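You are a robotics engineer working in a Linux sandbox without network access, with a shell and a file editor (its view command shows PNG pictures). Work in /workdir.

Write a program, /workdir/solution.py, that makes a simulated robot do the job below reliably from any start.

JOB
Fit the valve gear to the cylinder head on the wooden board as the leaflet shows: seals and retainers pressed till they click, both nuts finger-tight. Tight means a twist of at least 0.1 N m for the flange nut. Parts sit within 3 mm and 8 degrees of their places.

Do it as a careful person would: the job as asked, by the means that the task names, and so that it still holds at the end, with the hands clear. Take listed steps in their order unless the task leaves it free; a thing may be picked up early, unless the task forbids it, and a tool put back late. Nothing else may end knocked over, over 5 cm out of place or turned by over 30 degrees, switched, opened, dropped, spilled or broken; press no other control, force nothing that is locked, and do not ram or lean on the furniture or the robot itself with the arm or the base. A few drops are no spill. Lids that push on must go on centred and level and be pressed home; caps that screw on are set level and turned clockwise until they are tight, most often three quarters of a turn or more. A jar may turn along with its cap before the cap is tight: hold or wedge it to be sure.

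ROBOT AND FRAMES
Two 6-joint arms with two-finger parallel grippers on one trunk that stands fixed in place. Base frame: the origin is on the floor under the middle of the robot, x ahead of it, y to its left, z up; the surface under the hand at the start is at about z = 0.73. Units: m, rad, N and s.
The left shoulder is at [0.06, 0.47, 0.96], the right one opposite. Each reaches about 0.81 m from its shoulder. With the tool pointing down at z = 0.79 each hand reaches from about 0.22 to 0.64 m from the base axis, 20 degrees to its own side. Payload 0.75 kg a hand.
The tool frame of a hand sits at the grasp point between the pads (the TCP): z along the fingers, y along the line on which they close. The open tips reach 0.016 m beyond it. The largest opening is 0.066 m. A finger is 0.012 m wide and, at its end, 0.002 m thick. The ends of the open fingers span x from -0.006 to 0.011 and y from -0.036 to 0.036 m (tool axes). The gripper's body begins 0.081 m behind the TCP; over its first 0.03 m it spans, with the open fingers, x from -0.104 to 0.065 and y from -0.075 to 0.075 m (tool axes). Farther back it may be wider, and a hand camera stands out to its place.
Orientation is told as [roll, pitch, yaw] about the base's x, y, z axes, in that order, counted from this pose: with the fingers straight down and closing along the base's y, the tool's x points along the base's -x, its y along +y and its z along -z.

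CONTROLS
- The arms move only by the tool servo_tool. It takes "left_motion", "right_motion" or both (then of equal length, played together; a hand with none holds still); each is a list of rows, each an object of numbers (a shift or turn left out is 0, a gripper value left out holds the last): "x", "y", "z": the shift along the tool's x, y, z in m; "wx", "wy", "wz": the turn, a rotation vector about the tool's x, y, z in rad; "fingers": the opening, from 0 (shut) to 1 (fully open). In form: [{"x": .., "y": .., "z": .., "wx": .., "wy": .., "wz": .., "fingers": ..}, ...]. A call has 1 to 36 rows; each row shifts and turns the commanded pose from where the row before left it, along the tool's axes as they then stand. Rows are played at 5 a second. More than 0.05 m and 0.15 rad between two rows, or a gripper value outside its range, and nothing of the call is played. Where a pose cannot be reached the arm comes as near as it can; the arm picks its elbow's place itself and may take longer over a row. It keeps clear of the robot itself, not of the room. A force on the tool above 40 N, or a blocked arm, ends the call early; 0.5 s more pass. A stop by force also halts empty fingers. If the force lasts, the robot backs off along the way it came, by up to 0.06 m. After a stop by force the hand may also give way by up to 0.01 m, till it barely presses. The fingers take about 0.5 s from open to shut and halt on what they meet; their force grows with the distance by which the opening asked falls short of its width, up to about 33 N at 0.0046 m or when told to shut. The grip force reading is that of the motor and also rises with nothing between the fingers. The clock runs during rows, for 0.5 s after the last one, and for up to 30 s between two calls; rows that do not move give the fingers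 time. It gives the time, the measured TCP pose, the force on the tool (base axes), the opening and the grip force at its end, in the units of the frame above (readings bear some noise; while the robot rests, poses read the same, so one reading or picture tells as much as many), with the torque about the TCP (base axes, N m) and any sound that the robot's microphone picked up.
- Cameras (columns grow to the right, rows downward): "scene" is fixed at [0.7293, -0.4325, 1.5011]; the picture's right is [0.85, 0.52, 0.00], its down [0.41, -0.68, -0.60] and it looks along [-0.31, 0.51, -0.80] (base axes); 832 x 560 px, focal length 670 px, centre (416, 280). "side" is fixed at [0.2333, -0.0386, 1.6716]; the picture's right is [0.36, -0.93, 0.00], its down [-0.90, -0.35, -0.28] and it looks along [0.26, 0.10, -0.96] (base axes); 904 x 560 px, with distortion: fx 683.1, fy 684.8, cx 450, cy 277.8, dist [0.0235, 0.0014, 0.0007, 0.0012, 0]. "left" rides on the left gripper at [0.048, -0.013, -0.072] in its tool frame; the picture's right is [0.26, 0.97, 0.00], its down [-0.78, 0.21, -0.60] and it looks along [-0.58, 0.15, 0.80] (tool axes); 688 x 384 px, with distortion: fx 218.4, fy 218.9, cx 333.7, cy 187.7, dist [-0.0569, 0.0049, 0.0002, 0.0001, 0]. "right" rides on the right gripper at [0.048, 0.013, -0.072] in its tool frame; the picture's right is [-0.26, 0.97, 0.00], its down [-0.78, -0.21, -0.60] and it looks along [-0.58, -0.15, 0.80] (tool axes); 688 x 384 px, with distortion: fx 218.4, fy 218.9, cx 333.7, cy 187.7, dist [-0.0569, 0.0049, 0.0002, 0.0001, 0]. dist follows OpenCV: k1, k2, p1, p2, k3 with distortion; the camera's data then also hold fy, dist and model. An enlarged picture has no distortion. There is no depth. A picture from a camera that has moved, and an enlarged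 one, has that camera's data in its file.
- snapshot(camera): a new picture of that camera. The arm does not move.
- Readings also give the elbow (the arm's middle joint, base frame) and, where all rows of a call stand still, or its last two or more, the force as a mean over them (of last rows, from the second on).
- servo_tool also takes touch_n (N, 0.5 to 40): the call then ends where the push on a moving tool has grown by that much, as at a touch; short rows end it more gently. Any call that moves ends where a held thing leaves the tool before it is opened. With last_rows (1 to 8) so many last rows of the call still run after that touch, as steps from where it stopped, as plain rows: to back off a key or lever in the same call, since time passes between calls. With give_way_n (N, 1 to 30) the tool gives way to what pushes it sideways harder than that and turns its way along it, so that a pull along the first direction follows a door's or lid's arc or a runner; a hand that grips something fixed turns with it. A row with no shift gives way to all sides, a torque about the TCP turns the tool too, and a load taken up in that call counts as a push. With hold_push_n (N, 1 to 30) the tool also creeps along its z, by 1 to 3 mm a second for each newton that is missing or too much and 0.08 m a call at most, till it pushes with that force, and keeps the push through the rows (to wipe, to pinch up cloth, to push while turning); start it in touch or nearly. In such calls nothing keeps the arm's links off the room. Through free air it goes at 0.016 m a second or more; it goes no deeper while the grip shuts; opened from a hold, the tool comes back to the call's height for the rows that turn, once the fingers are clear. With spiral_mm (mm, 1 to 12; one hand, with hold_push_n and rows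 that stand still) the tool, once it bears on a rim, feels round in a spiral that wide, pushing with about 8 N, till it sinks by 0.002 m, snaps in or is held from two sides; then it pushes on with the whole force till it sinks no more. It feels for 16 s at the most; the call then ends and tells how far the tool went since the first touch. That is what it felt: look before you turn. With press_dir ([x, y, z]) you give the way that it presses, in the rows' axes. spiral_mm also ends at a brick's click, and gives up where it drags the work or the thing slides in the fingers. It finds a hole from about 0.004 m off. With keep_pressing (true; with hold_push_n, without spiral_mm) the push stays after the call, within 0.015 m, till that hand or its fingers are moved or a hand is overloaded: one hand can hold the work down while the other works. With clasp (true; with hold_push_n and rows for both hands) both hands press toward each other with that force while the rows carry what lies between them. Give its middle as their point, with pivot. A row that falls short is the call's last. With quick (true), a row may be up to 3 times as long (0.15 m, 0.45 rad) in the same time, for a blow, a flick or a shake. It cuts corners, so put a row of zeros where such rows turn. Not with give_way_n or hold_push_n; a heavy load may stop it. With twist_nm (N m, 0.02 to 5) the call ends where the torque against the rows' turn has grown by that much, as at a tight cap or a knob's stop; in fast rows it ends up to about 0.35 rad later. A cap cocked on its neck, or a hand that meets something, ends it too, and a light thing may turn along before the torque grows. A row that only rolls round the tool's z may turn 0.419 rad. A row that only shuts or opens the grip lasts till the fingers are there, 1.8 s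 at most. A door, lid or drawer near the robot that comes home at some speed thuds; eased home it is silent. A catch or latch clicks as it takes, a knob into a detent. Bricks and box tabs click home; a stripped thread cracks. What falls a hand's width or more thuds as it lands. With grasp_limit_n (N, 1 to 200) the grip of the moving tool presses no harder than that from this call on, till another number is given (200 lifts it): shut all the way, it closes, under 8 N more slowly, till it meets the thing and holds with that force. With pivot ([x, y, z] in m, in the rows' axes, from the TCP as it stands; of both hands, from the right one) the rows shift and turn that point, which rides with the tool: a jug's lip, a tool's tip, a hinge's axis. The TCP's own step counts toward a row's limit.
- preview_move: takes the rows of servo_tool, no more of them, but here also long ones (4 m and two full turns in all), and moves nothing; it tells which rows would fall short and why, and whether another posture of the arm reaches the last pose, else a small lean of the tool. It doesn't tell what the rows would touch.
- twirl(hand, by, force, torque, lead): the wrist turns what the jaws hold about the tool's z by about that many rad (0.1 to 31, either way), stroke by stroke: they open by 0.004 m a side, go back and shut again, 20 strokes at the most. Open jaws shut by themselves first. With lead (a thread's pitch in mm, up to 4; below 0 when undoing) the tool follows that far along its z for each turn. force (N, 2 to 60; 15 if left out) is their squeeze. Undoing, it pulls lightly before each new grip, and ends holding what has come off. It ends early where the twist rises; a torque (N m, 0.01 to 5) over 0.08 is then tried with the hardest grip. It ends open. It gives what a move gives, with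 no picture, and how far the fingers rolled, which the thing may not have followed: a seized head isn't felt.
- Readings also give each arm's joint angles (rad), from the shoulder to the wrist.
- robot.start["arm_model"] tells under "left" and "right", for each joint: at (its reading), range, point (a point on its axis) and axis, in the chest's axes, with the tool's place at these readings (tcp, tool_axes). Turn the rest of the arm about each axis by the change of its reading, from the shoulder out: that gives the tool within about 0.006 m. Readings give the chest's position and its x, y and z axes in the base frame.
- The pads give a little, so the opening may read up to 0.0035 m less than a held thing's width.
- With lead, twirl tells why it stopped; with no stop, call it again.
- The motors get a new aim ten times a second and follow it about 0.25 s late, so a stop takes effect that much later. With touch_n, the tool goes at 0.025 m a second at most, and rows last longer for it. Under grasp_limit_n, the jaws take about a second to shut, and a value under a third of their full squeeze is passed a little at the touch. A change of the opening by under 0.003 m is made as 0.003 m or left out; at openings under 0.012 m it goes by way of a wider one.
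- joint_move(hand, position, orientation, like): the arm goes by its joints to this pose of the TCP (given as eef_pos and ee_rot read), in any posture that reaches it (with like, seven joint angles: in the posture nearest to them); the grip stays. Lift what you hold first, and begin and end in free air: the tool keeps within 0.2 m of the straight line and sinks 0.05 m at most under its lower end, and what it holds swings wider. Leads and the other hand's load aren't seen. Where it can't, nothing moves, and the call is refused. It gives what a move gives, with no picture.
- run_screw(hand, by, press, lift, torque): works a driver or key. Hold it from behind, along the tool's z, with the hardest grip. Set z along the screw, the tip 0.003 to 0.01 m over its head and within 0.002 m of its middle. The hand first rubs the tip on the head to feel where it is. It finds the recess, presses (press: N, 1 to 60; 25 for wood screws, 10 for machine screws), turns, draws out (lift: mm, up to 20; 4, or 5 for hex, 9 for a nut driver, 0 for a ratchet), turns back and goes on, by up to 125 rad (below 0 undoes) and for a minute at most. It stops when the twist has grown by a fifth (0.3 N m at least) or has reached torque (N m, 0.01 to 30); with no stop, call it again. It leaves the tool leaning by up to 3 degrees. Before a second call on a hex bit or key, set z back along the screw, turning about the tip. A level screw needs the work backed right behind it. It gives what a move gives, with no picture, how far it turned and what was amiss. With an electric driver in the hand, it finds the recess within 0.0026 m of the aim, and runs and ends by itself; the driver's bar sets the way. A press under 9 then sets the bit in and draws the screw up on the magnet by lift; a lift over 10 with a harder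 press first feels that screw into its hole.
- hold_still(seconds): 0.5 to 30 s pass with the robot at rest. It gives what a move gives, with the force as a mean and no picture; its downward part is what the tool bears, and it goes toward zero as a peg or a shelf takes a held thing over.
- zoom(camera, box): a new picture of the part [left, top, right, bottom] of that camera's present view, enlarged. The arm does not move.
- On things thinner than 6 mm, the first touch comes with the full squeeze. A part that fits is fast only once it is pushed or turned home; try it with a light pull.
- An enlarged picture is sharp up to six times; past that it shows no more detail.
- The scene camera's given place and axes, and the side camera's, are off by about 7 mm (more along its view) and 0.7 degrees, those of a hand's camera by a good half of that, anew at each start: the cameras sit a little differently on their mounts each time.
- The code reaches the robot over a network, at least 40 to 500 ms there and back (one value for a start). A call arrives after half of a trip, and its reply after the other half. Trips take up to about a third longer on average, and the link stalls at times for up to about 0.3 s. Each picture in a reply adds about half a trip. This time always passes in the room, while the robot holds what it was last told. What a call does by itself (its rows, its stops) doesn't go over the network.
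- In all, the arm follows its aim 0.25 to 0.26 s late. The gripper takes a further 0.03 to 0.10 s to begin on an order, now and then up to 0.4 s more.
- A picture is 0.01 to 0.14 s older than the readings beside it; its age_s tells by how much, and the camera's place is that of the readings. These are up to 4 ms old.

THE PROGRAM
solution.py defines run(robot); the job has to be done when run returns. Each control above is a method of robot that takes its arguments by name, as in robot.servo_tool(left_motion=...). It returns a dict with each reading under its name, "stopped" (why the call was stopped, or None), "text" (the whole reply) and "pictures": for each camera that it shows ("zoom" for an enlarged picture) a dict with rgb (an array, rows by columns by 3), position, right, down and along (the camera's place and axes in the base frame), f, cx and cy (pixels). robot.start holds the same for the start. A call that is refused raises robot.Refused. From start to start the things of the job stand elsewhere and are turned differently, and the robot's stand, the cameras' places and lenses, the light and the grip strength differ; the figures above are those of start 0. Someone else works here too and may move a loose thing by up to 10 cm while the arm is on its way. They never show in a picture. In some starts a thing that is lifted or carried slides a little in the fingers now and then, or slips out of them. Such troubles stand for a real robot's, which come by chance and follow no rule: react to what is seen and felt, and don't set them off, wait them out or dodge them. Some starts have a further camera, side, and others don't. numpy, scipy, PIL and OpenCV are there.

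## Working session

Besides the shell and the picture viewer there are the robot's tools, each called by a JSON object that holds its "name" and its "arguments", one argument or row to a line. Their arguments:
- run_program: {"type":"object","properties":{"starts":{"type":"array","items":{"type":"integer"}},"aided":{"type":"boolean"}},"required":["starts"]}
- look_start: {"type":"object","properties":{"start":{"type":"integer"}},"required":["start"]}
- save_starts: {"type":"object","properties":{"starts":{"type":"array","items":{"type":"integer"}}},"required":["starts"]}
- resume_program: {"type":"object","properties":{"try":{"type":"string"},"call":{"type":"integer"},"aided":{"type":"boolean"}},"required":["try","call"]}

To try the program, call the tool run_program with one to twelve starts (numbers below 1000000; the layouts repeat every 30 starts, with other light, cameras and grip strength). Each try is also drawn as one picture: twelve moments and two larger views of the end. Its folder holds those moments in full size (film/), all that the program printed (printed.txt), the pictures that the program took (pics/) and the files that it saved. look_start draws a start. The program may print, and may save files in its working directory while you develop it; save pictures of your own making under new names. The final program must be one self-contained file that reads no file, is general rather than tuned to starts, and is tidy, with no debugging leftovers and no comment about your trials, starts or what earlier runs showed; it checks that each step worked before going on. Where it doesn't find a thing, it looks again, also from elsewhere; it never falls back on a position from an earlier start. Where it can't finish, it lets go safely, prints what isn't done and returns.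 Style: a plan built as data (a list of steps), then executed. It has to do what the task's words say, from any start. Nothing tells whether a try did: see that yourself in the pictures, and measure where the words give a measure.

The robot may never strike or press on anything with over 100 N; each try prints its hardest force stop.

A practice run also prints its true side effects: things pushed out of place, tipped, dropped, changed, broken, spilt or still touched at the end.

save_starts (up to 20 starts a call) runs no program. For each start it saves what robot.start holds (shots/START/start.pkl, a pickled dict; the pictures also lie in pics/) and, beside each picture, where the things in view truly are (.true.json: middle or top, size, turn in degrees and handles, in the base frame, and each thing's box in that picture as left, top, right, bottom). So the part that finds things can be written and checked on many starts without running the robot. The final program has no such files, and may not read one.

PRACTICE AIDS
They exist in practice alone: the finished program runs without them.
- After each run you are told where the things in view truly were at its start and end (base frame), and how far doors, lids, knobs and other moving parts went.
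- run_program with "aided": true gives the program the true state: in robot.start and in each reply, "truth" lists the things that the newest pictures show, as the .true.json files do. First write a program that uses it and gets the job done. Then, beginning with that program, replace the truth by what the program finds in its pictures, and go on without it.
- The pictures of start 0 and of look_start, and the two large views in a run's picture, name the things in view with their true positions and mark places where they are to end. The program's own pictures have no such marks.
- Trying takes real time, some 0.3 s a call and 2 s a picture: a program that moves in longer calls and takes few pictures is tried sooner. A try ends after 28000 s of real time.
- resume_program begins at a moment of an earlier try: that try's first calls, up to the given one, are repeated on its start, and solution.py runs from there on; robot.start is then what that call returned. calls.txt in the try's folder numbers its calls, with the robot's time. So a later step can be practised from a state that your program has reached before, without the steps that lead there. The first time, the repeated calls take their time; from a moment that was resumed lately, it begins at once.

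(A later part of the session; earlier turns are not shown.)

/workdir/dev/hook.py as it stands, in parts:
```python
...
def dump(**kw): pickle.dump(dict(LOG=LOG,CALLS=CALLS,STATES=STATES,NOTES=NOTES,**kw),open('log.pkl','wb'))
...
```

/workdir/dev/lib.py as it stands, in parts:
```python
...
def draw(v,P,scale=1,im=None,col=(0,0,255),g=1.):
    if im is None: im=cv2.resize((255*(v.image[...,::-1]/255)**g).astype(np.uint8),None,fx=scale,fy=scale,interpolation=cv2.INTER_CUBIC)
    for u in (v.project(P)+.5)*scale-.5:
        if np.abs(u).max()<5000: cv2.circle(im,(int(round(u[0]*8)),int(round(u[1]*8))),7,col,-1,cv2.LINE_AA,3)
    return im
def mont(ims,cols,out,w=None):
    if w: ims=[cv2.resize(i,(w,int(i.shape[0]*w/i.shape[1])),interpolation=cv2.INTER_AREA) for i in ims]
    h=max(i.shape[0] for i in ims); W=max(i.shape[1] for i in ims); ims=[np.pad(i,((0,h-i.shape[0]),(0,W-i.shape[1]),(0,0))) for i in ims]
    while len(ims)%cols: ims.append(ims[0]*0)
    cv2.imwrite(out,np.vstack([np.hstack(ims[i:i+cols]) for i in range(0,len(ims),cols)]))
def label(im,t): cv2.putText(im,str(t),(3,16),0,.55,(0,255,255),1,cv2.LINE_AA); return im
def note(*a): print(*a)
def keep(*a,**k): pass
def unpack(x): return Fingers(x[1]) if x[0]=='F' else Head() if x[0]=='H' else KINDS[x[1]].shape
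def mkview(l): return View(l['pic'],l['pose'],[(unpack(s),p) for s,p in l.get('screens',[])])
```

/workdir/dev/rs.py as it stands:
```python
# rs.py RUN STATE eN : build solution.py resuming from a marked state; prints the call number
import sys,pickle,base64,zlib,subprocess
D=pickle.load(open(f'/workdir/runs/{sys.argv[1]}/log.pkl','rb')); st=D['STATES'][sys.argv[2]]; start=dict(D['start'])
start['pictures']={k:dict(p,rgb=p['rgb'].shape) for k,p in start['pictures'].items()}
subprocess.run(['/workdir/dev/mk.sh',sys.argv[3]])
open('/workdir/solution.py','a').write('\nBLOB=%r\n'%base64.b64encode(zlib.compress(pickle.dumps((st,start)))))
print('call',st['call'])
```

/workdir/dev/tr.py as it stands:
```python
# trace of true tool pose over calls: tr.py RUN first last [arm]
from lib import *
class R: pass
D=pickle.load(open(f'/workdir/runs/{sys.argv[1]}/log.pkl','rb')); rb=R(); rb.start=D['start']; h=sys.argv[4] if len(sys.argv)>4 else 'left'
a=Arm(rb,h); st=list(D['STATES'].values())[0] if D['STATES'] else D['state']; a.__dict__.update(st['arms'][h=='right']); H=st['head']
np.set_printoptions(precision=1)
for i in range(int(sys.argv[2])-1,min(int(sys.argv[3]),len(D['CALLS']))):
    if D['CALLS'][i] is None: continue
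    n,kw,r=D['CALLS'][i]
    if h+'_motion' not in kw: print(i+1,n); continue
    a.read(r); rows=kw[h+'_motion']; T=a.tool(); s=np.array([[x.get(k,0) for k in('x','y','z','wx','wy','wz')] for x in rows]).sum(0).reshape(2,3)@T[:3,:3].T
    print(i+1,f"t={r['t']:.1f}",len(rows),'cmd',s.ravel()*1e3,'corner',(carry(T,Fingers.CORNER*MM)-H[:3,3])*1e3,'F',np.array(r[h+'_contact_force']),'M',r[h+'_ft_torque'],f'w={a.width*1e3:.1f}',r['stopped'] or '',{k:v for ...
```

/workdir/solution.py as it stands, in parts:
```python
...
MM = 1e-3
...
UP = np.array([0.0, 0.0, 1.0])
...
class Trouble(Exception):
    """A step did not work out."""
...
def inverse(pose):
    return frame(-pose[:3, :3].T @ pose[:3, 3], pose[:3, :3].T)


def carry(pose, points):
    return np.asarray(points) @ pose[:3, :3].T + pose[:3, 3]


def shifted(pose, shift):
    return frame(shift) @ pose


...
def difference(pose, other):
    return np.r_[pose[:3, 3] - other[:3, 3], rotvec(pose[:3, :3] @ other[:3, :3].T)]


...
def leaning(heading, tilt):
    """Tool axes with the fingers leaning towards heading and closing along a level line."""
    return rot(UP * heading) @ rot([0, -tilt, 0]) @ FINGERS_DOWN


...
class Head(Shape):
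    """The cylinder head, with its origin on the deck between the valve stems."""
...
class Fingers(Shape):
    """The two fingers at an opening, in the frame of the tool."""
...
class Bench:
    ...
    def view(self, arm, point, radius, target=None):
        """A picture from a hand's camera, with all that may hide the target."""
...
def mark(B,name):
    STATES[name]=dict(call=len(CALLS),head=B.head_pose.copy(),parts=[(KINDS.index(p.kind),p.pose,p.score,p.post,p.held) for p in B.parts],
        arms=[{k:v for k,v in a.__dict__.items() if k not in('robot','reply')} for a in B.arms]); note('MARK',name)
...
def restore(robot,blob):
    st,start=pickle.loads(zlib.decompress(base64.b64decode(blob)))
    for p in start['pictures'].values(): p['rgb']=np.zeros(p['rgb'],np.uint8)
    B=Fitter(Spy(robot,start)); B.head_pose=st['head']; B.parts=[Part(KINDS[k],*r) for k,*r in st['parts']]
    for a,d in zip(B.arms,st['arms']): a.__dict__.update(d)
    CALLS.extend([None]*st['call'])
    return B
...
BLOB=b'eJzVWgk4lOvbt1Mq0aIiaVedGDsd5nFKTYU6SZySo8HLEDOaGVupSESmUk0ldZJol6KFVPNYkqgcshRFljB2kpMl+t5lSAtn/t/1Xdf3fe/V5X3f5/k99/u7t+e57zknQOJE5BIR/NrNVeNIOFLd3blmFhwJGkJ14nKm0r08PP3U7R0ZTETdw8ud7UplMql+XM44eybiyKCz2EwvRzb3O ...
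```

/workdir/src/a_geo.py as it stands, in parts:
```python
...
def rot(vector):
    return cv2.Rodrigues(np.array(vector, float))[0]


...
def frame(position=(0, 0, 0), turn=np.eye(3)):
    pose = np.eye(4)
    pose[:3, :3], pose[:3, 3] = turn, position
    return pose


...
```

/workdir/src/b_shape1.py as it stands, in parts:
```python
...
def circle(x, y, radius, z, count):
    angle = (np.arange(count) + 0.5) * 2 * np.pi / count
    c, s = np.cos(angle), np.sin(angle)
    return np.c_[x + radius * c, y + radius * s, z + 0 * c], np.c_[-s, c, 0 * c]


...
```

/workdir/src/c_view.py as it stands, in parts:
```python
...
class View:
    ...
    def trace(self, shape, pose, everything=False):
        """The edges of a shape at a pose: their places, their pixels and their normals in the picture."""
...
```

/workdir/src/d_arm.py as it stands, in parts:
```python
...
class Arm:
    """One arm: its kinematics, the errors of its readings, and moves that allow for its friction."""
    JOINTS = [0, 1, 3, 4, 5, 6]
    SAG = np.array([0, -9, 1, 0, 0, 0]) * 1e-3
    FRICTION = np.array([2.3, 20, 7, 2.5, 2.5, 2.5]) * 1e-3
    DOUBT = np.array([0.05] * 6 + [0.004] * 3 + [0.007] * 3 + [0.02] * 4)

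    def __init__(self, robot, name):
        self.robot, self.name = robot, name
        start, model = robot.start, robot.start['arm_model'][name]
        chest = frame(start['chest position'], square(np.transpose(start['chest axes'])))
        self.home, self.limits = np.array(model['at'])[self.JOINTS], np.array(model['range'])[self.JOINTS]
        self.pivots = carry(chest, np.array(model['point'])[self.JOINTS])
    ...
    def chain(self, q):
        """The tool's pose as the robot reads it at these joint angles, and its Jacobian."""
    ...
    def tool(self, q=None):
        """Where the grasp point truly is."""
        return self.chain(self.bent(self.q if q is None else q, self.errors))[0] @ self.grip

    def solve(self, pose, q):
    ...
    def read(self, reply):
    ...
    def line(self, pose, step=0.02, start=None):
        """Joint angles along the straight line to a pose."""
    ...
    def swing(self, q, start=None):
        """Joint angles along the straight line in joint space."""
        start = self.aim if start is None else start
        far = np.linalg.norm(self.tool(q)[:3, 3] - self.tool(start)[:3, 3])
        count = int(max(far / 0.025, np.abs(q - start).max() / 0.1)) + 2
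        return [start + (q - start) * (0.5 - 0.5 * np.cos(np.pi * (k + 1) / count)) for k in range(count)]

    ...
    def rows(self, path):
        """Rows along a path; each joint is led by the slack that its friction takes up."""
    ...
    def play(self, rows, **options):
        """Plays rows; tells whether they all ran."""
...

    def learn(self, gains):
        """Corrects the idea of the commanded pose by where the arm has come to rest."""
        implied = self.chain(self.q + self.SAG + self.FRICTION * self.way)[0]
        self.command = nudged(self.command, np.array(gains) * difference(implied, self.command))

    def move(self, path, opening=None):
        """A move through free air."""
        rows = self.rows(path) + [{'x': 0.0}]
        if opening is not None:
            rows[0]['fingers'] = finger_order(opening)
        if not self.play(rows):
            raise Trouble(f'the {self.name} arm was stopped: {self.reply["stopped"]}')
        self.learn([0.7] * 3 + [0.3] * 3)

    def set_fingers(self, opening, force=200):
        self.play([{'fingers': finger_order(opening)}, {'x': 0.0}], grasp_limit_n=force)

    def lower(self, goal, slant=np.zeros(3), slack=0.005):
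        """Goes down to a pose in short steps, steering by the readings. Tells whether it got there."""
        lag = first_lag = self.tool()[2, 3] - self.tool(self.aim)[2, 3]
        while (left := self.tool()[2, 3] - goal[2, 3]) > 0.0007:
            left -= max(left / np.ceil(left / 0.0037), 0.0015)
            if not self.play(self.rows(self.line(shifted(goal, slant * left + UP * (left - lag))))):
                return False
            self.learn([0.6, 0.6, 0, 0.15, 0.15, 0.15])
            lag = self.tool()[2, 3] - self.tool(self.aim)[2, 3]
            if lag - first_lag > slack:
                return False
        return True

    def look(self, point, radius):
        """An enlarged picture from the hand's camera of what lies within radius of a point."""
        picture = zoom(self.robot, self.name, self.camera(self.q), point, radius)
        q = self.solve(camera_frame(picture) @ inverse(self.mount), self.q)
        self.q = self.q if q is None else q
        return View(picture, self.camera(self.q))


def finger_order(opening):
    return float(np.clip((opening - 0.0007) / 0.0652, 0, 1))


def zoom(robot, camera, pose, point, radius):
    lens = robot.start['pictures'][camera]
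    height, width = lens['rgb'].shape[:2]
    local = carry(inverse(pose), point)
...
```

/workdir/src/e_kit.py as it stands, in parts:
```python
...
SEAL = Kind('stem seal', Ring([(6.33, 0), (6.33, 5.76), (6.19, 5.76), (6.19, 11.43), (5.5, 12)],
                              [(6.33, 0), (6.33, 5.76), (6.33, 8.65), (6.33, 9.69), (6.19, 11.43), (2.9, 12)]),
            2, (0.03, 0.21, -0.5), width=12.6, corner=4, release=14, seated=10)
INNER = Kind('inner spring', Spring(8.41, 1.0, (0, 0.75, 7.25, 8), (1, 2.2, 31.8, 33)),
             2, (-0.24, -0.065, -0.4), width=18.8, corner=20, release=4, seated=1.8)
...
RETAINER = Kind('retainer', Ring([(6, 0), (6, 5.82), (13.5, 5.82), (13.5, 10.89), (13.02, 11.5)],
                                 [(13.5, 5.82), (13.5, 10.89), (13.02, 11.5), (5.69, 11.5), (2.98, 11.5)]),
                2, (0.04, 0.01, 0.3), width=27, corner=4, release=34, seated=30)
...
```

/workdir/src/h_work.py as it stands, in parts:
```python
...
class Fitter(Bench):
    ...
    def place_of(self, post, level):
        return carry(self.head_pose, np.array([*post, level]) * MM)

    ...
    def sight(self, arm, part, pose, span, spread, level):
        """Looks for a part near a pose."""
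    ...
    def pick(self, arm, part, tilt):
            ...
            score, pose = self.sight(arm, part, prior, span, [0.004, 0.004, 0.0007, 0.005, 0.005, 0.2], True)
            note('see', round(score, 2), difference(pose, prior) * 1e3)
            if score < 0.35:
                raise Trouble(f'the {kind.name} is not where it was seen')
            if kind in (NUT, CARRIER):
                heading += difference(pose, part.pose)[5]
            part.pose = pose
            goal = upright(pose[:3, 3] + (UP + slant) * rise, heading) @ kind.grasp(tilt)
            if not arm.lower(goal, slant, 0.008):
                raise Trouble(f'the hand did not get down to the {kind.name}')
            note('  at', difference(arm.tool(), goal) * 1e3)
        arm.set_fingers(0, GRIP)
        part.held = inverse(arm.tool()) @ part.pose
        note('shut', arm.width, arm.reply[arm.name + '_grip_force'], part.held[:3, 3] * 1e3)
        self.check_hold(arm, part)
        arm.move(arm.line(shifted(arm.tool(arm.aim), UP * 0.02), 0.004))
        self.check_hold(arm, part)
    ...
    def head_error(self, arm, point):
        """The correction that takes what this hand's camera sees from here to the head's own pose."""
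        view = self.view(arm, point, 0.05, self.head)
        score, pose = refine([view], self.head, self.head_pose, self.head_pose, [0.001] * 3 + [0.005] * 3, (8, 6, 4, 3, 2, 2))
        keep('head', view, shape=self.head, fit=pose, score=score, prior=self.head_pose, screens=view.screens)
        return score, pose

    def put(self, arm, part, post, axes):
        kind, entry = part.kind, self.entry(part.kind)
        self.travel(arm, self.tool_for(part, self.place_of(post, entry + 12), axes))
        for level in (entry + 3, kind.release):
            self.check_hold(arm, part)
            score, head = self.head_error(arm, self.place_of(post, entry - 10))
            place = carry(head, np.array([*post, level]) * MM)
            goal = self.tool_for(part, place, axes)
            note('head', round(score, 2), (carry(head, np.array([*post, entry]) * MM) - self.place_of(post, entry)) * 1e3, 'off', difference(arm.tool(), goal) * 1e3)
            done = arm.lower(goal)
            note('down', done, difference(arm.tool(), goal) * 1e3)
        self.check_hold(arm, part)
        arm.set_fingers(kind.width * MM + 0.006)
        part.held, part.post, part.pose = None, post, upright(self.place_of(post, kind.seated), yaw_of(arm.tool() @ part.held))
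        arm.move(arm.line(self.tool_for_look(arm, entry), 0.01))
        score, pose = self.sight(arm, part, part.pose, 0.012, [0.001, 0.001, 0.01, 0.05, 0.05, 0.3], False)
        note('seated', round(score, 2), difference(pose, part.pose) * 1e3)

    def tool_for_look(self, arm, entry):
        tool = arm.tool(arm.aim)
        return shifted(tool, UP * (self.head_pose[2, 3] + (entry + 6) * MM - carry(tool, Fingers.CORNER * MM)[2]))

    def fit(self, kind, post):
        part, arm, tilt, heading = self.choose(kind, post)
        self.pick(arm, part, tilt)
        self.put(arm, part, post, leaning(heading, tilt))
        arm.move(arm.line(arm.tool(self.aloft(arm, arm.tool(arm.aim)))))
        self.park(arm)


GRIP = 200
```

```bash
cd /workdir; head -42 runs/014_start12/printed.txt; cd dev; python3 tr.py 014_start12 78 125 left | cut -c1-190; python3 tr.py 014_start12 179 192 left| cut -c1-190;  python3 tr.py 014_start12 219 230 right| cut -c1-190
```

```text
  77 MARK spring seat24.0
  77 choose spring seat (24.0, 0.0) [(4.1, 'l', 30, 297), (4.3, 'l', 35, 297), (5.0, 'r', 40, 63)]
  79 see 0.69 [-0.1 -0.5 -0.1 -0.4 -0.2  0. ]
  84   at [ 2.  -0.6  0.7 -3.9 -6.3  3.2]
  85 see 0.71 [ 0.   0.  -0.2 -1.3  0.4  0. ]
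  89   at [-1.9  2.2  0.5  3.4 -0.6 -0.5]
  90 shut 0.0265 33.3 [ 3.3  1.7 14.7]
  91 hold 0.74 0.0265 [ 3.8  0.  14.4] [ 0.5 -1.7 -0.3  4.5  1.4  7.3]
  93 hold 0.7 0.0265 [ 3.8  0.  14.4] [ 0.  -0.   0.  -0.3 -0.7 -4.5]
  95 hold 0.65 0.0254 [ 4.2  0.  14.4] [ 0.4  0.   0.   2.3 -0.8  2.3]
  96 head 0.68 [ 0.2  0.  -0.1] off [-2.5  0.9  1.1  9.3 13.9 -2.1]
  97 down False [ 0.3 -1.2 10.3  2.6  1.3 -3.7]
  98 hold 0.64 0.0254 [ 4.2  0.  14.4] [-0.   0.  -0.   1.1  0.6  1. ]
  99 head 0.67 [ 0.3 -0.   0.1] off [ 0.7 -2.2 47.1  1.1  2.2 -3.6]
 115 down True [ 0.2  0.4 -3.  -2.3  0.7  2. ]
 116 hold 0.0 0.0254 [ 4.9  0.1 14.1] [ 0.7  0.1 -0.3 -0.1  1.2  0.9]
 119 seated 0.58 [  0.6  -0.   -0.3 -23.1  -4.2  -2.1]
 121 MARK spring seat-24.0
 121 choose spring seat (-24.0, 0.0) [(3.4, 'r', 30, 15), (3.8, 'r', 35, 15), (4.5, 'r', 40, 21)]
 123 see 0.7 [-0.2 -0.3  0.   0.7 -0.4 -0. ]
 127   at [-0.2 -0.4 -1.  -5.   1.   0.9]
 128 see 0.7 [ 0.2 -0.1 -0.2  0.9 -0.8 -0. ]
 132   at [ 0.1 -0.4  0.3 -5.   2.6 -0.6]
 133 shut 0.0254 33.5 [ 5.5 -1.  13.5]
 134 hold 0.72 0.0254 [ 3.8 -0.1 14. ] [-1.7  0.9  0.5  1.  -7.4  2. ]
 136 hold 0.75 0.0254 [ 3.7 -0.1 14.1] [-0.1 -0.   0.1  4.8 -2.8 10.3]
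 138 hold 0.76 0.0254 [ 3.7 -0.1 14.2] [-0.  -0.   0.1  3.8  1.1  4.7]
 139 head 0.66 [ 0.4  0.2 -0.1] off [-0.6 -2.1  6.4 -6.3  4.8 -4. ]
 141 down True [ -1.   -1.6  -1.1 -12.5   9.6  -1.6]
 142 hold 0.75 0.0254 [ 3.6 -0.1 14.3] [-0.  -0.   0.1  2.6 -0.3  4.7]
 143 head 0.65 [ 0.4  0.1 -0.3] off [ -1.   -2.   35.4 -13.2   9.2  -1.2]
 156 down False [ 0.5 -0.   0.7  3.3 -6.3  2.6]
 157 hold 0.76 0.0254 [ 3.7 -0.1 14.2] [ 0.   0.  -0.1  0.8 -1.5  1.4]
 160 seated 0.66 [  0.5  -0.2  -0.6   3.  -17.8  -0.4]
 162 MARK stem seal24.0
 162 choose stem seal (24.0, 0.0) [(3.1, 'l', 30, 309), (3.4, 'l', 35, 309), (3.7, 'r', 35, 51)]
 164 see 0.64 [-0.2  0.5  0.3 -0.   2.4 -0.1]
 169   at [  0.2  -0.1  -0.9  -4.3 -11.7  -0.9]
 170 see 0.62 [ 0.1 -0.2  0.1  0.2  1.5 -0.1]
 173   at [-2.8  2.1 -1.8  0.8  4.5 -3. ]
 174 shut 0.0113 33.2 [ 7.4  2.3 19.1]
 175 hold 0.49 0.0113 [ 7.2  0.4 19.1] [ -0.2  -1.9   0.  -33.4 -26.9  39.8]
78 t=195.4 28 cmd [  -25.   -280.   -147.8  -300.7  -257.9 -1390.3] corner [-58.2 125.8 -31.5] F [-13.4   7.5   5.1] M [0.12, 0.27, -0.16] w=39.0   
79 zoom
80 t=196.6 1 cmd [-0.1 -4.3  0.6 -1.3 -1.6  5.5] corner [-58.  121.4 -31.5] F [-13.4   7.8   4. ] M [0.12, 0.26, -0.26] w=39.0   
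81 t=197.4 1 cmd [ 0.1 -0.4 -2.5 -1.1 -2.8 -3.7] corner [-57.8 120.7 -33.3] F [-10.1   6.9   4.1] M [0.11, 0.26, -0.18] w=39.0   
82 t=198.3 1 cmd [-0.3 -0.9 -2.9 -0.5 -0.9 -0.7] corner [-57.2 119.5 -35.3] F [-8.5  6.1  3.9] M [0.12, 0.26, -0.15] w=39.0   
83 t=199.1 1 cmd [-0.6 -0.2 -1.9 -0.  -0.1 -0.2] corner [-56.2 118.8 -36.1] F [-3.4  2.   3.8] M [0.13, 0.26, -0.17] w=39.0   
84 t=200.0 1 cmd [-1.3 -0.5 -3.   0.4  0.7 -0.5] corner [-56.2 118.1 -38.5] F [-1.3  1.7  3.3] M [0.15, 0.27, -0.19] w=39.0   
85 zoom
86 t=201.2 1 cmd [-1.5 -0.8 -3.3  0.5  0.9 -0.7] corner [-56.8 116.2 -40.2] F [ 4.9 -2.7  3.1] M [0.12, 0.26, -0.21] w=39.0   
87 t=202.1 1 cmd [-1.2  0.2 -2.9  0.8  1.6 -0.3] corner [-57.8 116.2 -43.1] F [ 1.3 -0.2  2.8] M [-0.02, 0.07, -0.05] w=39.0   
88 t=202.9 1 cmd [-0.9 -0.9 -2.9  0.8  1.5 -0.3] corner [-59.7 116.3 -46.4] F [2.6 0.7 3.8] M [0.1, 0.25, -0.23] w=39.0   
89 t=203.8 1 cmd [-0.  -1.8 -2.6  0.   0.6 -0.1] corner [-61.6 115.5 -51.2] F [-4.7  3.3  4.7] M [0.09, 0.23, -0.22] w=39.0   
90 t=205.0 2 cmd [0. 0. 0. 0. 0. 0.] corner [-61.1 115.1 -51.5] F [-6.7  4.6  4.4] M [0.04, -0.08, 0.03] w=26.5  {'grasp_limit_n': 200} 
91 zoom
92 t=207.3 6 cmd [  4.2  -0.5  38.1  -9.4 -21.4   1.2] corner [-61.4 115.6 -35.5] F [11.7 -6.6 -7.8] M [-0.12, -0.26, 0.16] w=26.5   
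93 zoom
94 t=213.4 25 cmd [112.  -61.5  72.6  -7.1  39.5 750.9] corner [20.1  4.2 47.1] F [ 7.3 -5.7  3.4] M [0.21, 0.22, -0.06] w=25.4   
95 zoom
96 zoom
97 t=214.9 1 cmd [  4.3  -2.8   9.3 -10.4 -15.8   1.5] corner [23.4  1.1 56.2] F [-22.4  19.   -0.9] M [-0.22, -0.21, 0.04] w=25.4   
98 zoom
99 zoom
100 t=216.3 1 cmd [-2.8  2.2 -9.   7.1 10.6 -0.7] corner [22.7  1.6 53.6] F [ 4.9 -4.5  4.5] M [0.22, 0.25, -0.05] w=25.4   
101 t=217.2 1 cmd [-0.   0.4 -3.7 -0.9 -0.8  0. ] corner [21.7  2.3 47.8] F [ 6.7 -5.3  3.7] M [0.25, 0.21, -0.02] w=25.4   
102 t=218.0 1 cmd [ 0.6 -0.  -3.5 -1.2 -1.2 -0. ] corner [21.4  2.4 44.2] F [-5.2  4.1  2.7] M [0.28, 0.25, -0.08] w=25.4   
103 t=218.9 1 cmd [ 0.7 -0.1 -3.5 -1.4 -1.5  0. ] corner [21.1  2.8 37.9] F [-20.2  15.5   0.7] M [0.15, 0.12, 0.01] w=25.4   
104 t=219.8 1 cmd [ 0.9 -0.4 -3.5 -2.  -2.3  0.1] corner [24.2  0.8 37.2] F [ 6.5 -5.2  3.6] M [0.24, 0.21, -0.06] w=25.4   
105 t=220.6 1 cmd [-0.8  0.8 -3.5 -0.2  0.3  0.1] corner [23.2  1.6 31.8] F [-2.  1.  1.] M [0.03, -0.03, 0.01] w=25.4   
106 t=221.5 1 cmd [-0.2  0.3 -3.7 -0.4 -0.2  0.3] corner [23.6  1.7 30.7] F [ 6.4 -5.6  4.2] M [0.29, 0.25, -0.09] w=25.4   
107 t=222.3 1 cmd [-0.4  0.3 -3.5 -0.1 -0.1  0.3] corner [22.9  2.8 25.4] F [ 5.2 -4.   3.2] M [0.21, 0.24, -0.07] w=25.4   
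108 t=223.2 1 cmd [-0.  -0.4 -3.1 -0.4 -0.4  0.3] corner [22.7  3.  23. ] F [ 7.6 -6.4  4. ] M [0.28, 0.26, -0.07] w=25.4   
109 t=224.0 1 cmd [ 0.1 -0.5 -3.3 -0.4 -0.3  0.1] corner [22.8  3.  21.1] F [-0.5  1.   3.6] M [0.26, 0.25, -0.08] w=25.4   
110 t=225.0 1 cmd [ 0.  -0.5 -2.8 -0.3 -0.4  0. ] corner [23.2  2.9 18.5] F [0.5 0.4 4.4] M [0.26, 0.23, -0.06] w=25.4   
111 t=226.0 1 cmd [-0.2 -0.4 -3.  -0.3 -0.3  0. ] corner [23.   3.  15.6] F [-3.1  1.7  4.2] M [0.24, 0.26, -0.05] w=25.4   
112 t=226.8 1 cmd [-0.1 -0.5 -3.  -0.5 -0.5  0.1] corner [23.6  2.5 13. ] F [1.2 0.9 4.2] M [0.24, 0.25, -0.05] w=25.4   
113 t=227.7 1 cmd [-0.4 -0.2 -3.4 -0.2 -0.2 -0.2] corner [24.1  2.1 11.6] F [ 3.  -2.5  6.7] M [0.3, 0.27, -0.08] w=25.4   
114 t=228.6 1 cmd [-0.7  0.1 -2.   0.1  0.1 -0.2] corner [24.3  2.  11. ] F [ 9.2 -5.9 10.8] M [0.35, 0.39, -0.1] w=25.4   
115 t=229.4 1 cmd [-0.8  0.1 -1.5  0.5  0.1 -0.4] corner [23.3  2.6  6.6] F [ 5.3 -3.8  3.7] M [0.19, 0.25, -0.06] w=25.4   
116 zoom
117 t=231.2 2 cmd [0. 0. 0. 0. 0. 0.] corner [23.2  3.1  4.5] F [ 14.3 -10.3   0.5] M [0.2, 0.24, -0.06] w=33.5  {'grasp_limit_n': 200} 
118 t=233.1 6 cmd [  7.5  -2.4  81.2 -27.8 -39.3   7.9] corner [22.   4.1 49.5] F [-2.8  1.8 -7.5] M [-0.21, -0.24, 0.02] w=33.5   
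119 zoom
120 t=234.9 4 cmd [-0.3  1.3 27.7 24.  28.5  4.1] corner [ 23.8   1.8 106.1] F [-8.4  7.8 -1.1] M [-0.1, -0.04, -0.06] w=33.5   
121 t=239.6 20 cmd [-323.3  246.3  145.1  232.5  246.9  649.7] corner [-243.5  343.3  191.3] F [ 9.7 -5.1  2.6] M [-0.02, 0.12, 0.01] w=33.5   
122 servo_tool
123 zoom
124 servo_tool
125 servo_tool
179 zoom
180 zoom
181 t=319.9 1 cmd [ -0.3  -2.   10.3 -13.1 -16.7  -0.5] corner [22.6  2.9 54.1] F [ 18.2 -15.3   1.6] M [0.2, 0.27, -0.04] w=11.3   
182 t=320.8 1 cmd [-1.2 -0.4 -6.3  1.8  3.5 -0.6] corner [21.5  2.4 47.1] F [ 19.1 -15.7   0.4] M [0.22, 0.25, -0.04] w=11.3   
183 zoom
184 zoom
185 t=322.3 1 cmd [ -1.3   1.  -18.6  13.7  14.7  -0.8] corner [22.5  1.8 46.5] F [ 9.5 -6.3  4.4] M [0.16, 0.26, -0.06] w=11.3   
186 t=323.2 1 cmd [-0.2 -0.1 -3.3 -1.9  0.  -0.7] corner [22.   2.5 40.8] F [0.3 0.7 2.4] M [0.11, 0.19, 0.0] w=11.3   
187 t=324.0 1 cmd [ 0.1 -0.5 -3.4 -2.  -0.5 -0.9] corner [22.3  1.4 41.1] F [ 6.7 -4.4  5.1] M [0.34, 0.22, 0.02] w=11.3   
188 t=324.9 1 cmd [ 0.1  0.2 -3.5 -0.7 -0.5 -0.2] corner [22.9  1.4 40.7] F [12.6 -9.5 12.4] M [0.37, 0.34, -0.02] w=11.3   
189 zoom
190 t=327.4 2 cmd [0. 0. 0. 0. 0. 0.] corner [22.8  2.1 38.3] F [ 12.5 -12.7   0.5] M [0.19, 0.28, -0.03] w=18.3  {'grasp_limit_n': 200} 
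191 t=328.7 3 cmd [  4.6  -1.9  43.  -31.6 -37.4   6.1] corner [22.9  1.9 48.3] F [11.7 -9.7 -4.9] M [-0.1, -0.21, 0.03] w=18.3   
192 zoom
219 zoom
220 t=368.8 1 cmd [ 0.2  0.1 -3.4 -1.3 -3.6 -0.2] corner [-26.8  -1.4  46.5] F [2.9 2.9 4.6] M [-0.21, 0.28, -0.08] w=11.7   
221 t=369.6 1 cmd [-0.3 -0.1 -3.4  0.3 -0.7 -0.2] corner [-26.3  -1.9  43.8] F [2.8 2.3 4. ] M [-0.21, 0.28, -0.1] w=11.7   
222 t=370.5 1 cmd [-0.5  0.2 -3.4  0.2 -0.3  0. ] corner [-26.7  -1.8  41. ] F [5.  4.9 5.1] M [-0.23, 0.3, -0.05] w=11.7   
223 t=371.3 1 cmd [-0.2  0.1 -3.5  0.2  0.  -0.1] corner [-26.6  -0.8  39.4] F [3.4 4.6 4.8] M [-0.17, 0.24, -0.07] w=11.7   
224 t=372.2 1 cmd [-0.3 -0.4 -3.3 -0.5  0.5 -0.1] corner [-26.9  -1.   36.1] F [6.  6.3 4.8] M [-0.21, 0.23, -0.05] w=11.7   
225 t=373.1 1 cmd [-0.1 -0.3 -3.3 -0.7  0.7 -0.3] corner [-26.8  -1.1  34.6] F [4.6 4.5 5.3] M [-0.16, 0.21, -0.07] w=11.7   
226 t=373.9 1 cmd [-0.2 -0.2 -3.7 -0.9  0.9 -0.1] corner [-26.9  -0.9  31.3] F [4.5 5.2 5.8] M [-0.2, 0.26, -0.07] w=11.7   
227 t=374.8 1 cmd [-0.1 -0.4 -3.  -0.9  1.  -0.1] corner [-26.9  -1.1  27.7] F [7.4 7.7 5.1] M [-0.16, 0.17, -0.08] w=11.7   
228 t=375.6 1 cmd [-0.  -0.2 -2.9 -1.2  1.3 -0.2] corner [-26.9  -1.   26.9] F [ -9.8 -12.5   3.4] M [0.37, -0.16, 0.09] w=11.7   
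229 zoom
230 t=378.1 2 cmd [0. 0. 0. 0. 0. 0.] corner [-27.2  -0.6  27.6] F [-10.1 -12.4  -1.6] M [0.2, -0.23, 0.05] w=17.5  {'grasp_limit_n': 200} 
```

View /workdir/runs/014_start12/film.png

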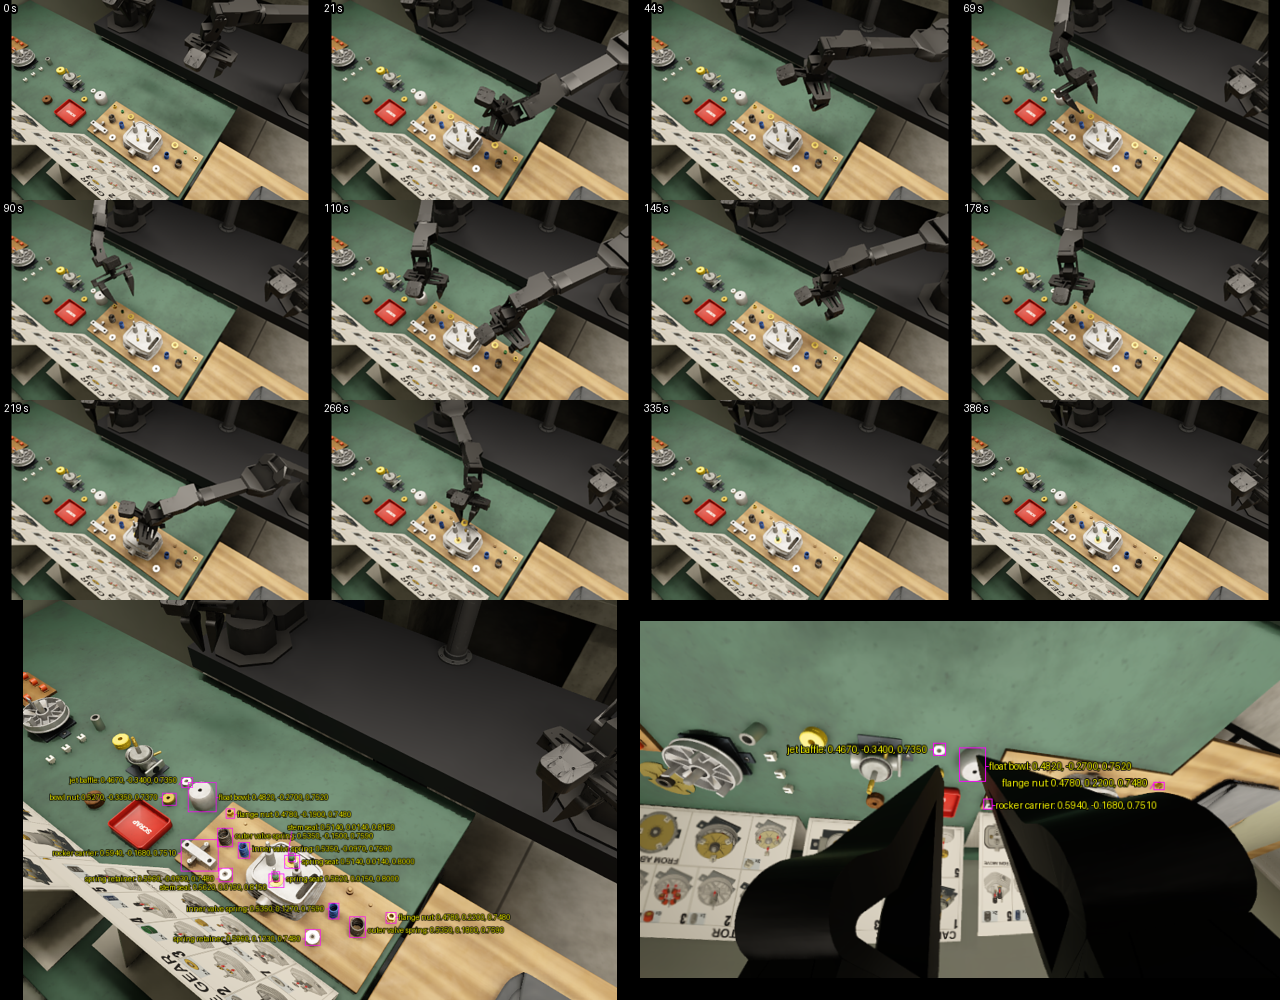

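```bash
cd /workdir; cat > dev/tq2.py <<'E'
from lib import *
class R: pass
def load(runs):
    C=[]
    for r in runs:
        D=pickle.load(open(f'/workdir/runs/{r}/log.pkl','rb')); n=sum(c is None for c in D['CALLS']); C=C[:n]+D['CALLS'][n:]
    return D,C
D,CA=load(sys.argv[1].split(',')); rb=R(); rb.start=D['start']; rows=[]
for h in('left','right'):
    a=Arm(rb,h); C=a.command.copy(); qc=a.q; q0=a.q
    for i,(n,kw,r) in enumerate(CA):
        if h+'_motion' not in kw: continue
        tr=[qc]
        for x in kw[h+'_motion']:
            v=np.array([x.get(k,0) for k in('x','y','z','wx','wy','wz')]); C=C@frame(v[:3],rot(v[3:])); s=a.solve(C,qc); qc=qc if s is None else s; tr.append(qc)
        a.read(r); k=max(0,len(tr)-4); rows.append(np.r_[h=='right',len(tr)-1,a.q,(qc-tr[k])*1e3,(a.q-q0)*1e3,(qc-a.q)*1e3,a.chain(a.q)[1][2,1:3],i+1]); q0=a.q
X=np.array(rows); pickle.dump(X,open('/tmp/X.pkl','wb'))
W,Hh=520,330; ims=[]
for j in(0,1,2,3,4):
    im=np.full((Hh,W,3),255,np.uint8); sc=3.5 if j else 10
    for y in range(-40,41,10): cv2.line(im,(0,int(Hh/2-y*sc)),(W,int(Hh/2-y*sc)),(200,)*3 if y else (0,)*3)
    for x in X:
        d=x[8+j]; mv=x[14+j]; col=(0,0,255) if d>1 and abs(mv)>1 else (255,0,0) if d<-1 and abs(mv)>1 else (150,150,150)
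        cv2.circle(im,(int((x[4]-.3)/2*W),int(Hh/2-x[20+j]*sc)),4 if x[1]>2 else 2,col,-1 if x[0] else 1)
    ims.append(label(im,f'j{j} vs q2 .3..2.3'))
mont(ims,3,'/workdir/v/a.png')
E
cd dev; python3 tq2.py 013_start12,014_start12
```

```text
(no output)
```

View /workdir/v/a.png

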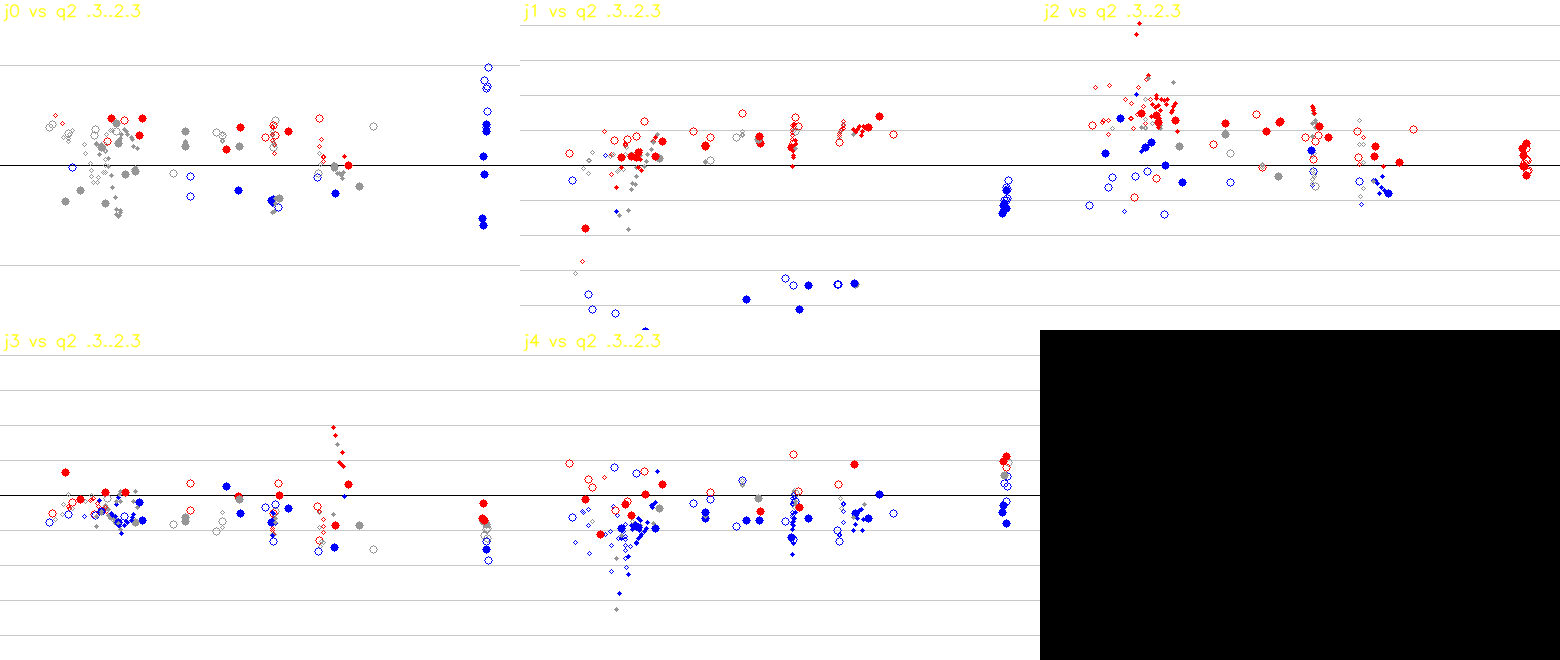

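```bash
cd /workdir; cat > dev/sh.py <<'E'
# sh.py RUN calls(comma / a-b) cols width [crop] [raw]
from lib import *
D=pickle.load(open(f'/workdir/runs/{sys.argv[1]}/log.pkl','rb')); want=[]
for s in sys.argv[2].split(','):
    want+=[s] if not s[0].isdigit() else range(int(s.split('-')[0]),int(s.split('-')[-1])+1)
ims=[]; crop=int(sys.argv[5]) if len(sys.argv)>5 else 688
for l in D['LOG']:
    if l['call'] in want or l['tag'].split()[-1] in want:
        v=mkview(l); P=v.trace(unpack(l['shape']),l['fit'])[0] if 'fit' in l and len(sys.argv)<7 else np.zeros((0,3))
        im=draw(v,P,1,g=.6); w=im.shape[1]; im=im[:,w//2-crop//2:w//2+crop//2].copy()
        ims.append(label(im,f"{l['call']} {l['tag'][-6:]} {l.get('score',0):.2f}"))
mont(ims,int(sys.argv[3]),'/workdir/v/a.png',int(sys.argv[4]))
E
cd dev; python3 sh.py 014_start12 91,98,116,119,175,183,184,192,209,218,229,232 4 400 480
```

```text
(no output)
```

View /workdir/v/a.png

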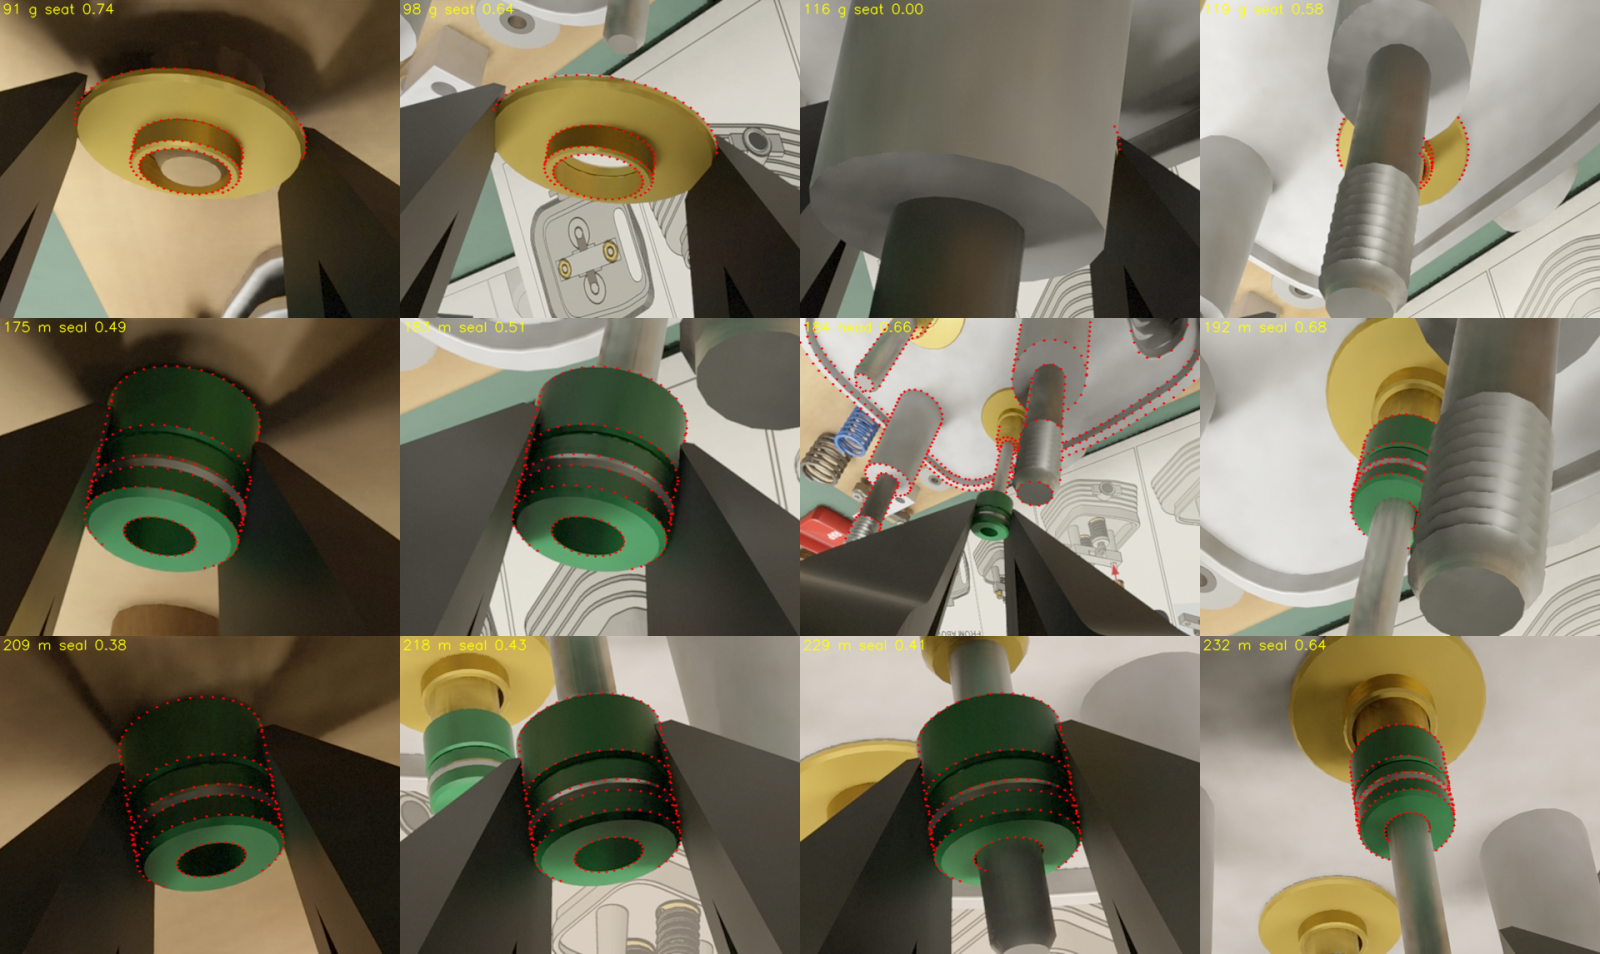

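```bash
cd /workdir; python3 - <<'E'
s=open('src/d_arm.py').read()
a=s.index("    def learn(self"); b=s.index("    def look(self")
s=s[:a]+'''    def move(self, path, opening=None):
        """A move through free air."""
        rows = self.rows(path) + [{'x': 0.0}]
        if opening is not None:
            rows[0]['fingers'] = finger_order(opening)
        if not self.play(rows):
            raise Trouble(f'the {self.name} arm was stopped: {self.reply["stopped"]}')

    def set_fingers(self, opening, force=200):
        self.play([{'fingers': finger_order(opening)}, {'x': 0.0}], grasp_limit_n=force)

    def miss(self, goal, point):
        """How far a point of the tool is from where the goal would have it."""
        return carry(self.tool(), point) - carry(goal, point)

    def step(self, goal, point, shift):
        """Shifts the aim of a point of the tool, with the tool's axes as in the goal."""
        place = carry(self.tool(self.aim), point) + shift
        return self.play(self.rows(self.line(frame(place - goal[:3, :3] @ point, goal[:3, :3]))))

    def lower(self, goal, point, slant=np.zeros(3), slack=0.005):
        """Goes down to a pose in short steps, steering by the readings. Tells whether it got there."""
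        least = np.inf
        while (miss := self.miss(goal, point))[2] > 0.0007:
            lag = self.miss(self.tool(self.aim), point)[2]
            least = min(least, lag)
            drop = max(miss[2] / np.ceil(miss[2] / 0.0035), 0.002)
            aside = (miss - slant * miss[2]) * [1, 1, 0]
            if lag - least > slack or not self.step(goal, point, -(UP + slant) * drop - 0.6 * aside):
                return False
        return True

    def press(self, force, point):
        """Sets the joints against what a point of the tool rests on, so that it bears down with a force."""
        pose, jacobian = self.chain(self.q)
        torques = jacobian.T @ np.r_[-UP * force, np.cross(pose[:3, :3] @ point, -UP * force)]
        goal = self.q + torques / self.STIFFNESS
        return self.play(self.rows([self.aim + (goal - self.aim) * share for share in (1 / 3, 2 / 3, 1)]) + [{'x': 0.0}] * 2)

'''+s[b:]
s=s.replace("np.array([0, -9, 1, 0, 0, 0])","np.array([0, -15, 3, 0, -2, 0])").replace("[2.3, 20, 7, 2.5, 2.5, 2.5]) * 1e-3","[2.3, 22, 7, 2.5, 2.5, 2.5]) * 1e-3\n    STIFFNESS = np.array([200, 265, 227, 30, 45, 10])")
open('src/d_arm.py','w').write(s)
s=open('src/h_work.py').read()
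s=s.replace("arm.lower(goal, slant, 0.008)","arm.lower(goal, TIP, slant, 0.008)").replace("done = arm.lower(goal)","done = arm.lower(goal, part.held[:3, 3])")
s=s.replace("""    def tool_for_look""","""    def press(self, arm, part, axes):
        kind, top = part.kind, part.pose[2, 3] + part.kind.shape.height
        arm.set_fingers(0.013)
        score, head = self.head_error(arm, self.place_of(part.post, 30))
        place = np.r_[carry(head, np.array([*part.post, 20]) * MM)[:2], top]
        goal = frame(place - axes @ TIP, axes)
        note('head', round(score, 2), difference(head, self.head_pose) * 1e3)
        done = arm.lower(shifted(goal, UP * 0.004), TIP)
        note('above', done, arm.miss(goal, TIP) * 1e3)
        arm.set_fingers(0.007)
        done = arm.lower(shifted(goal, -UP * 0.006), TIP, slack=0.004)
        note('touch', done, arm.miss(goal, TIP) * 1e3, arm.width)
        keep('press', self.view(arm, place, 0.025))
        for force in (6, 10, 14, 18, 22, 26):
            done = arm.press(force, TIP)
            note('press', force, done, arm.miss(goal, TIP) * 1e3, arm.reply[arm.name + '_contact_force'], arm.reply[arm.name + '_ft_torque'])
            if 'click' in arm.reply['text'] or not done:
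                note(arm.reply['text'][:150], '...', arm.reply['text'][-200:], list(arm.reply)[-4:])
                break
        keep('press', self.view(arm, place, 0.025))
        arm.move(arm.swing(arm.q) + arm.line(shifted(goal, UP * 0.006), start=arm.q))
        arm.set_fingers(0.025)
        arm.move(arm.line(self.tool_for_look(arm, 46), 0.01))
        score, pose = self.sight(arm, part, part.pose, 0.004, [0.001, 0.001, 0.01, 0.05, 0.05, 0.3], False)
        score, head = self.head_error(arm, self.place_of(part.post, 30))
        note('pressed', round(score, 2), (inverse(head) @ pose)[:3, 3] * 1e3, difference(head, self.head_pose) * 1e3)

    def tool_for_look""")
s=s.replace("""        note('seated', round(score, 2), difference(pose, part.pose) * 1e3)
""","""        score2, head = self.head_error(arm, self.place_of(part.post, 30))
        note('seated', round(score, 2), (inverse(head) @ pose)[:3, 3] * 1e3)
        part.pose[2, 3] = (self.head_pose @ inverse(head) @ pose)[2, 3]
""")
s=s.replace("""        self.put(arm, part, post, leaning(heading, tilt))
""","""        self.put(arm, part, post, leaning(heading, tilt))
        if kind in (SEAL, RETAINER):
            self.press(arm, part, leaning(heading, tilt))
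""")
s=s.replace("GRIP = 200","GRIP = 200\nTIP = Fingers.CORNER * MM")
open('src/h_work.py','w').write(s)
s=open('src/e_kit.py').read()
s=s.replace("corner=4, release=14, seated=10","corner=4, release=25, seated=11")
open('src/e_kit.py','w').write(s)
E
cat > dev/e10.py <<'E'
def run(robot):
    B=restore(robot,BLOB)
    for a in B.arms: a.command=BLOBC[a.name]
    try:
        for kind in (SEAL,INNER):
            for post in Head.STEMS[::-1]:
                mark(B,f'{kind.name}{post[0]}'); B.fit(kind,post)
        mark(B,'end')
    finally: dump(start=B.robot.start)
E
python3 dev/rs.py 014_start12 'stem seal24.0' e10
cat > dev/t23.py <<'E'
from lib import *
class R: pass
C=[]
for r in('013_start12','014_start12'):
    D=pickle.load(open(f'/workdir/runs/{r}/log.pkl','rb')); n=sum(c is None for c in D['CALLS']); C=C[:n]+D['CALLS'][n:]
rb=R(); rb.start=D['start']; o={}
for h in('left','right'):
    T=Arm(rb,h).command
    for n,kw,r in C[:162]:
        for x in kw.get(h+'_motion',[]): v=np.array([x.get(k,0) for k in('x','y','z','wx','wy','wz')]); T=T@frame(v[:3],rot(v[3:]))
    o[h]=T.tolist()
open('/workdir/solution.py','a').write(f'BLOBC={{k:np.array(v) for k,v in {o}.items()}}\n')
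E
cd dev; python3 t23.py
```

```text
call 162
```

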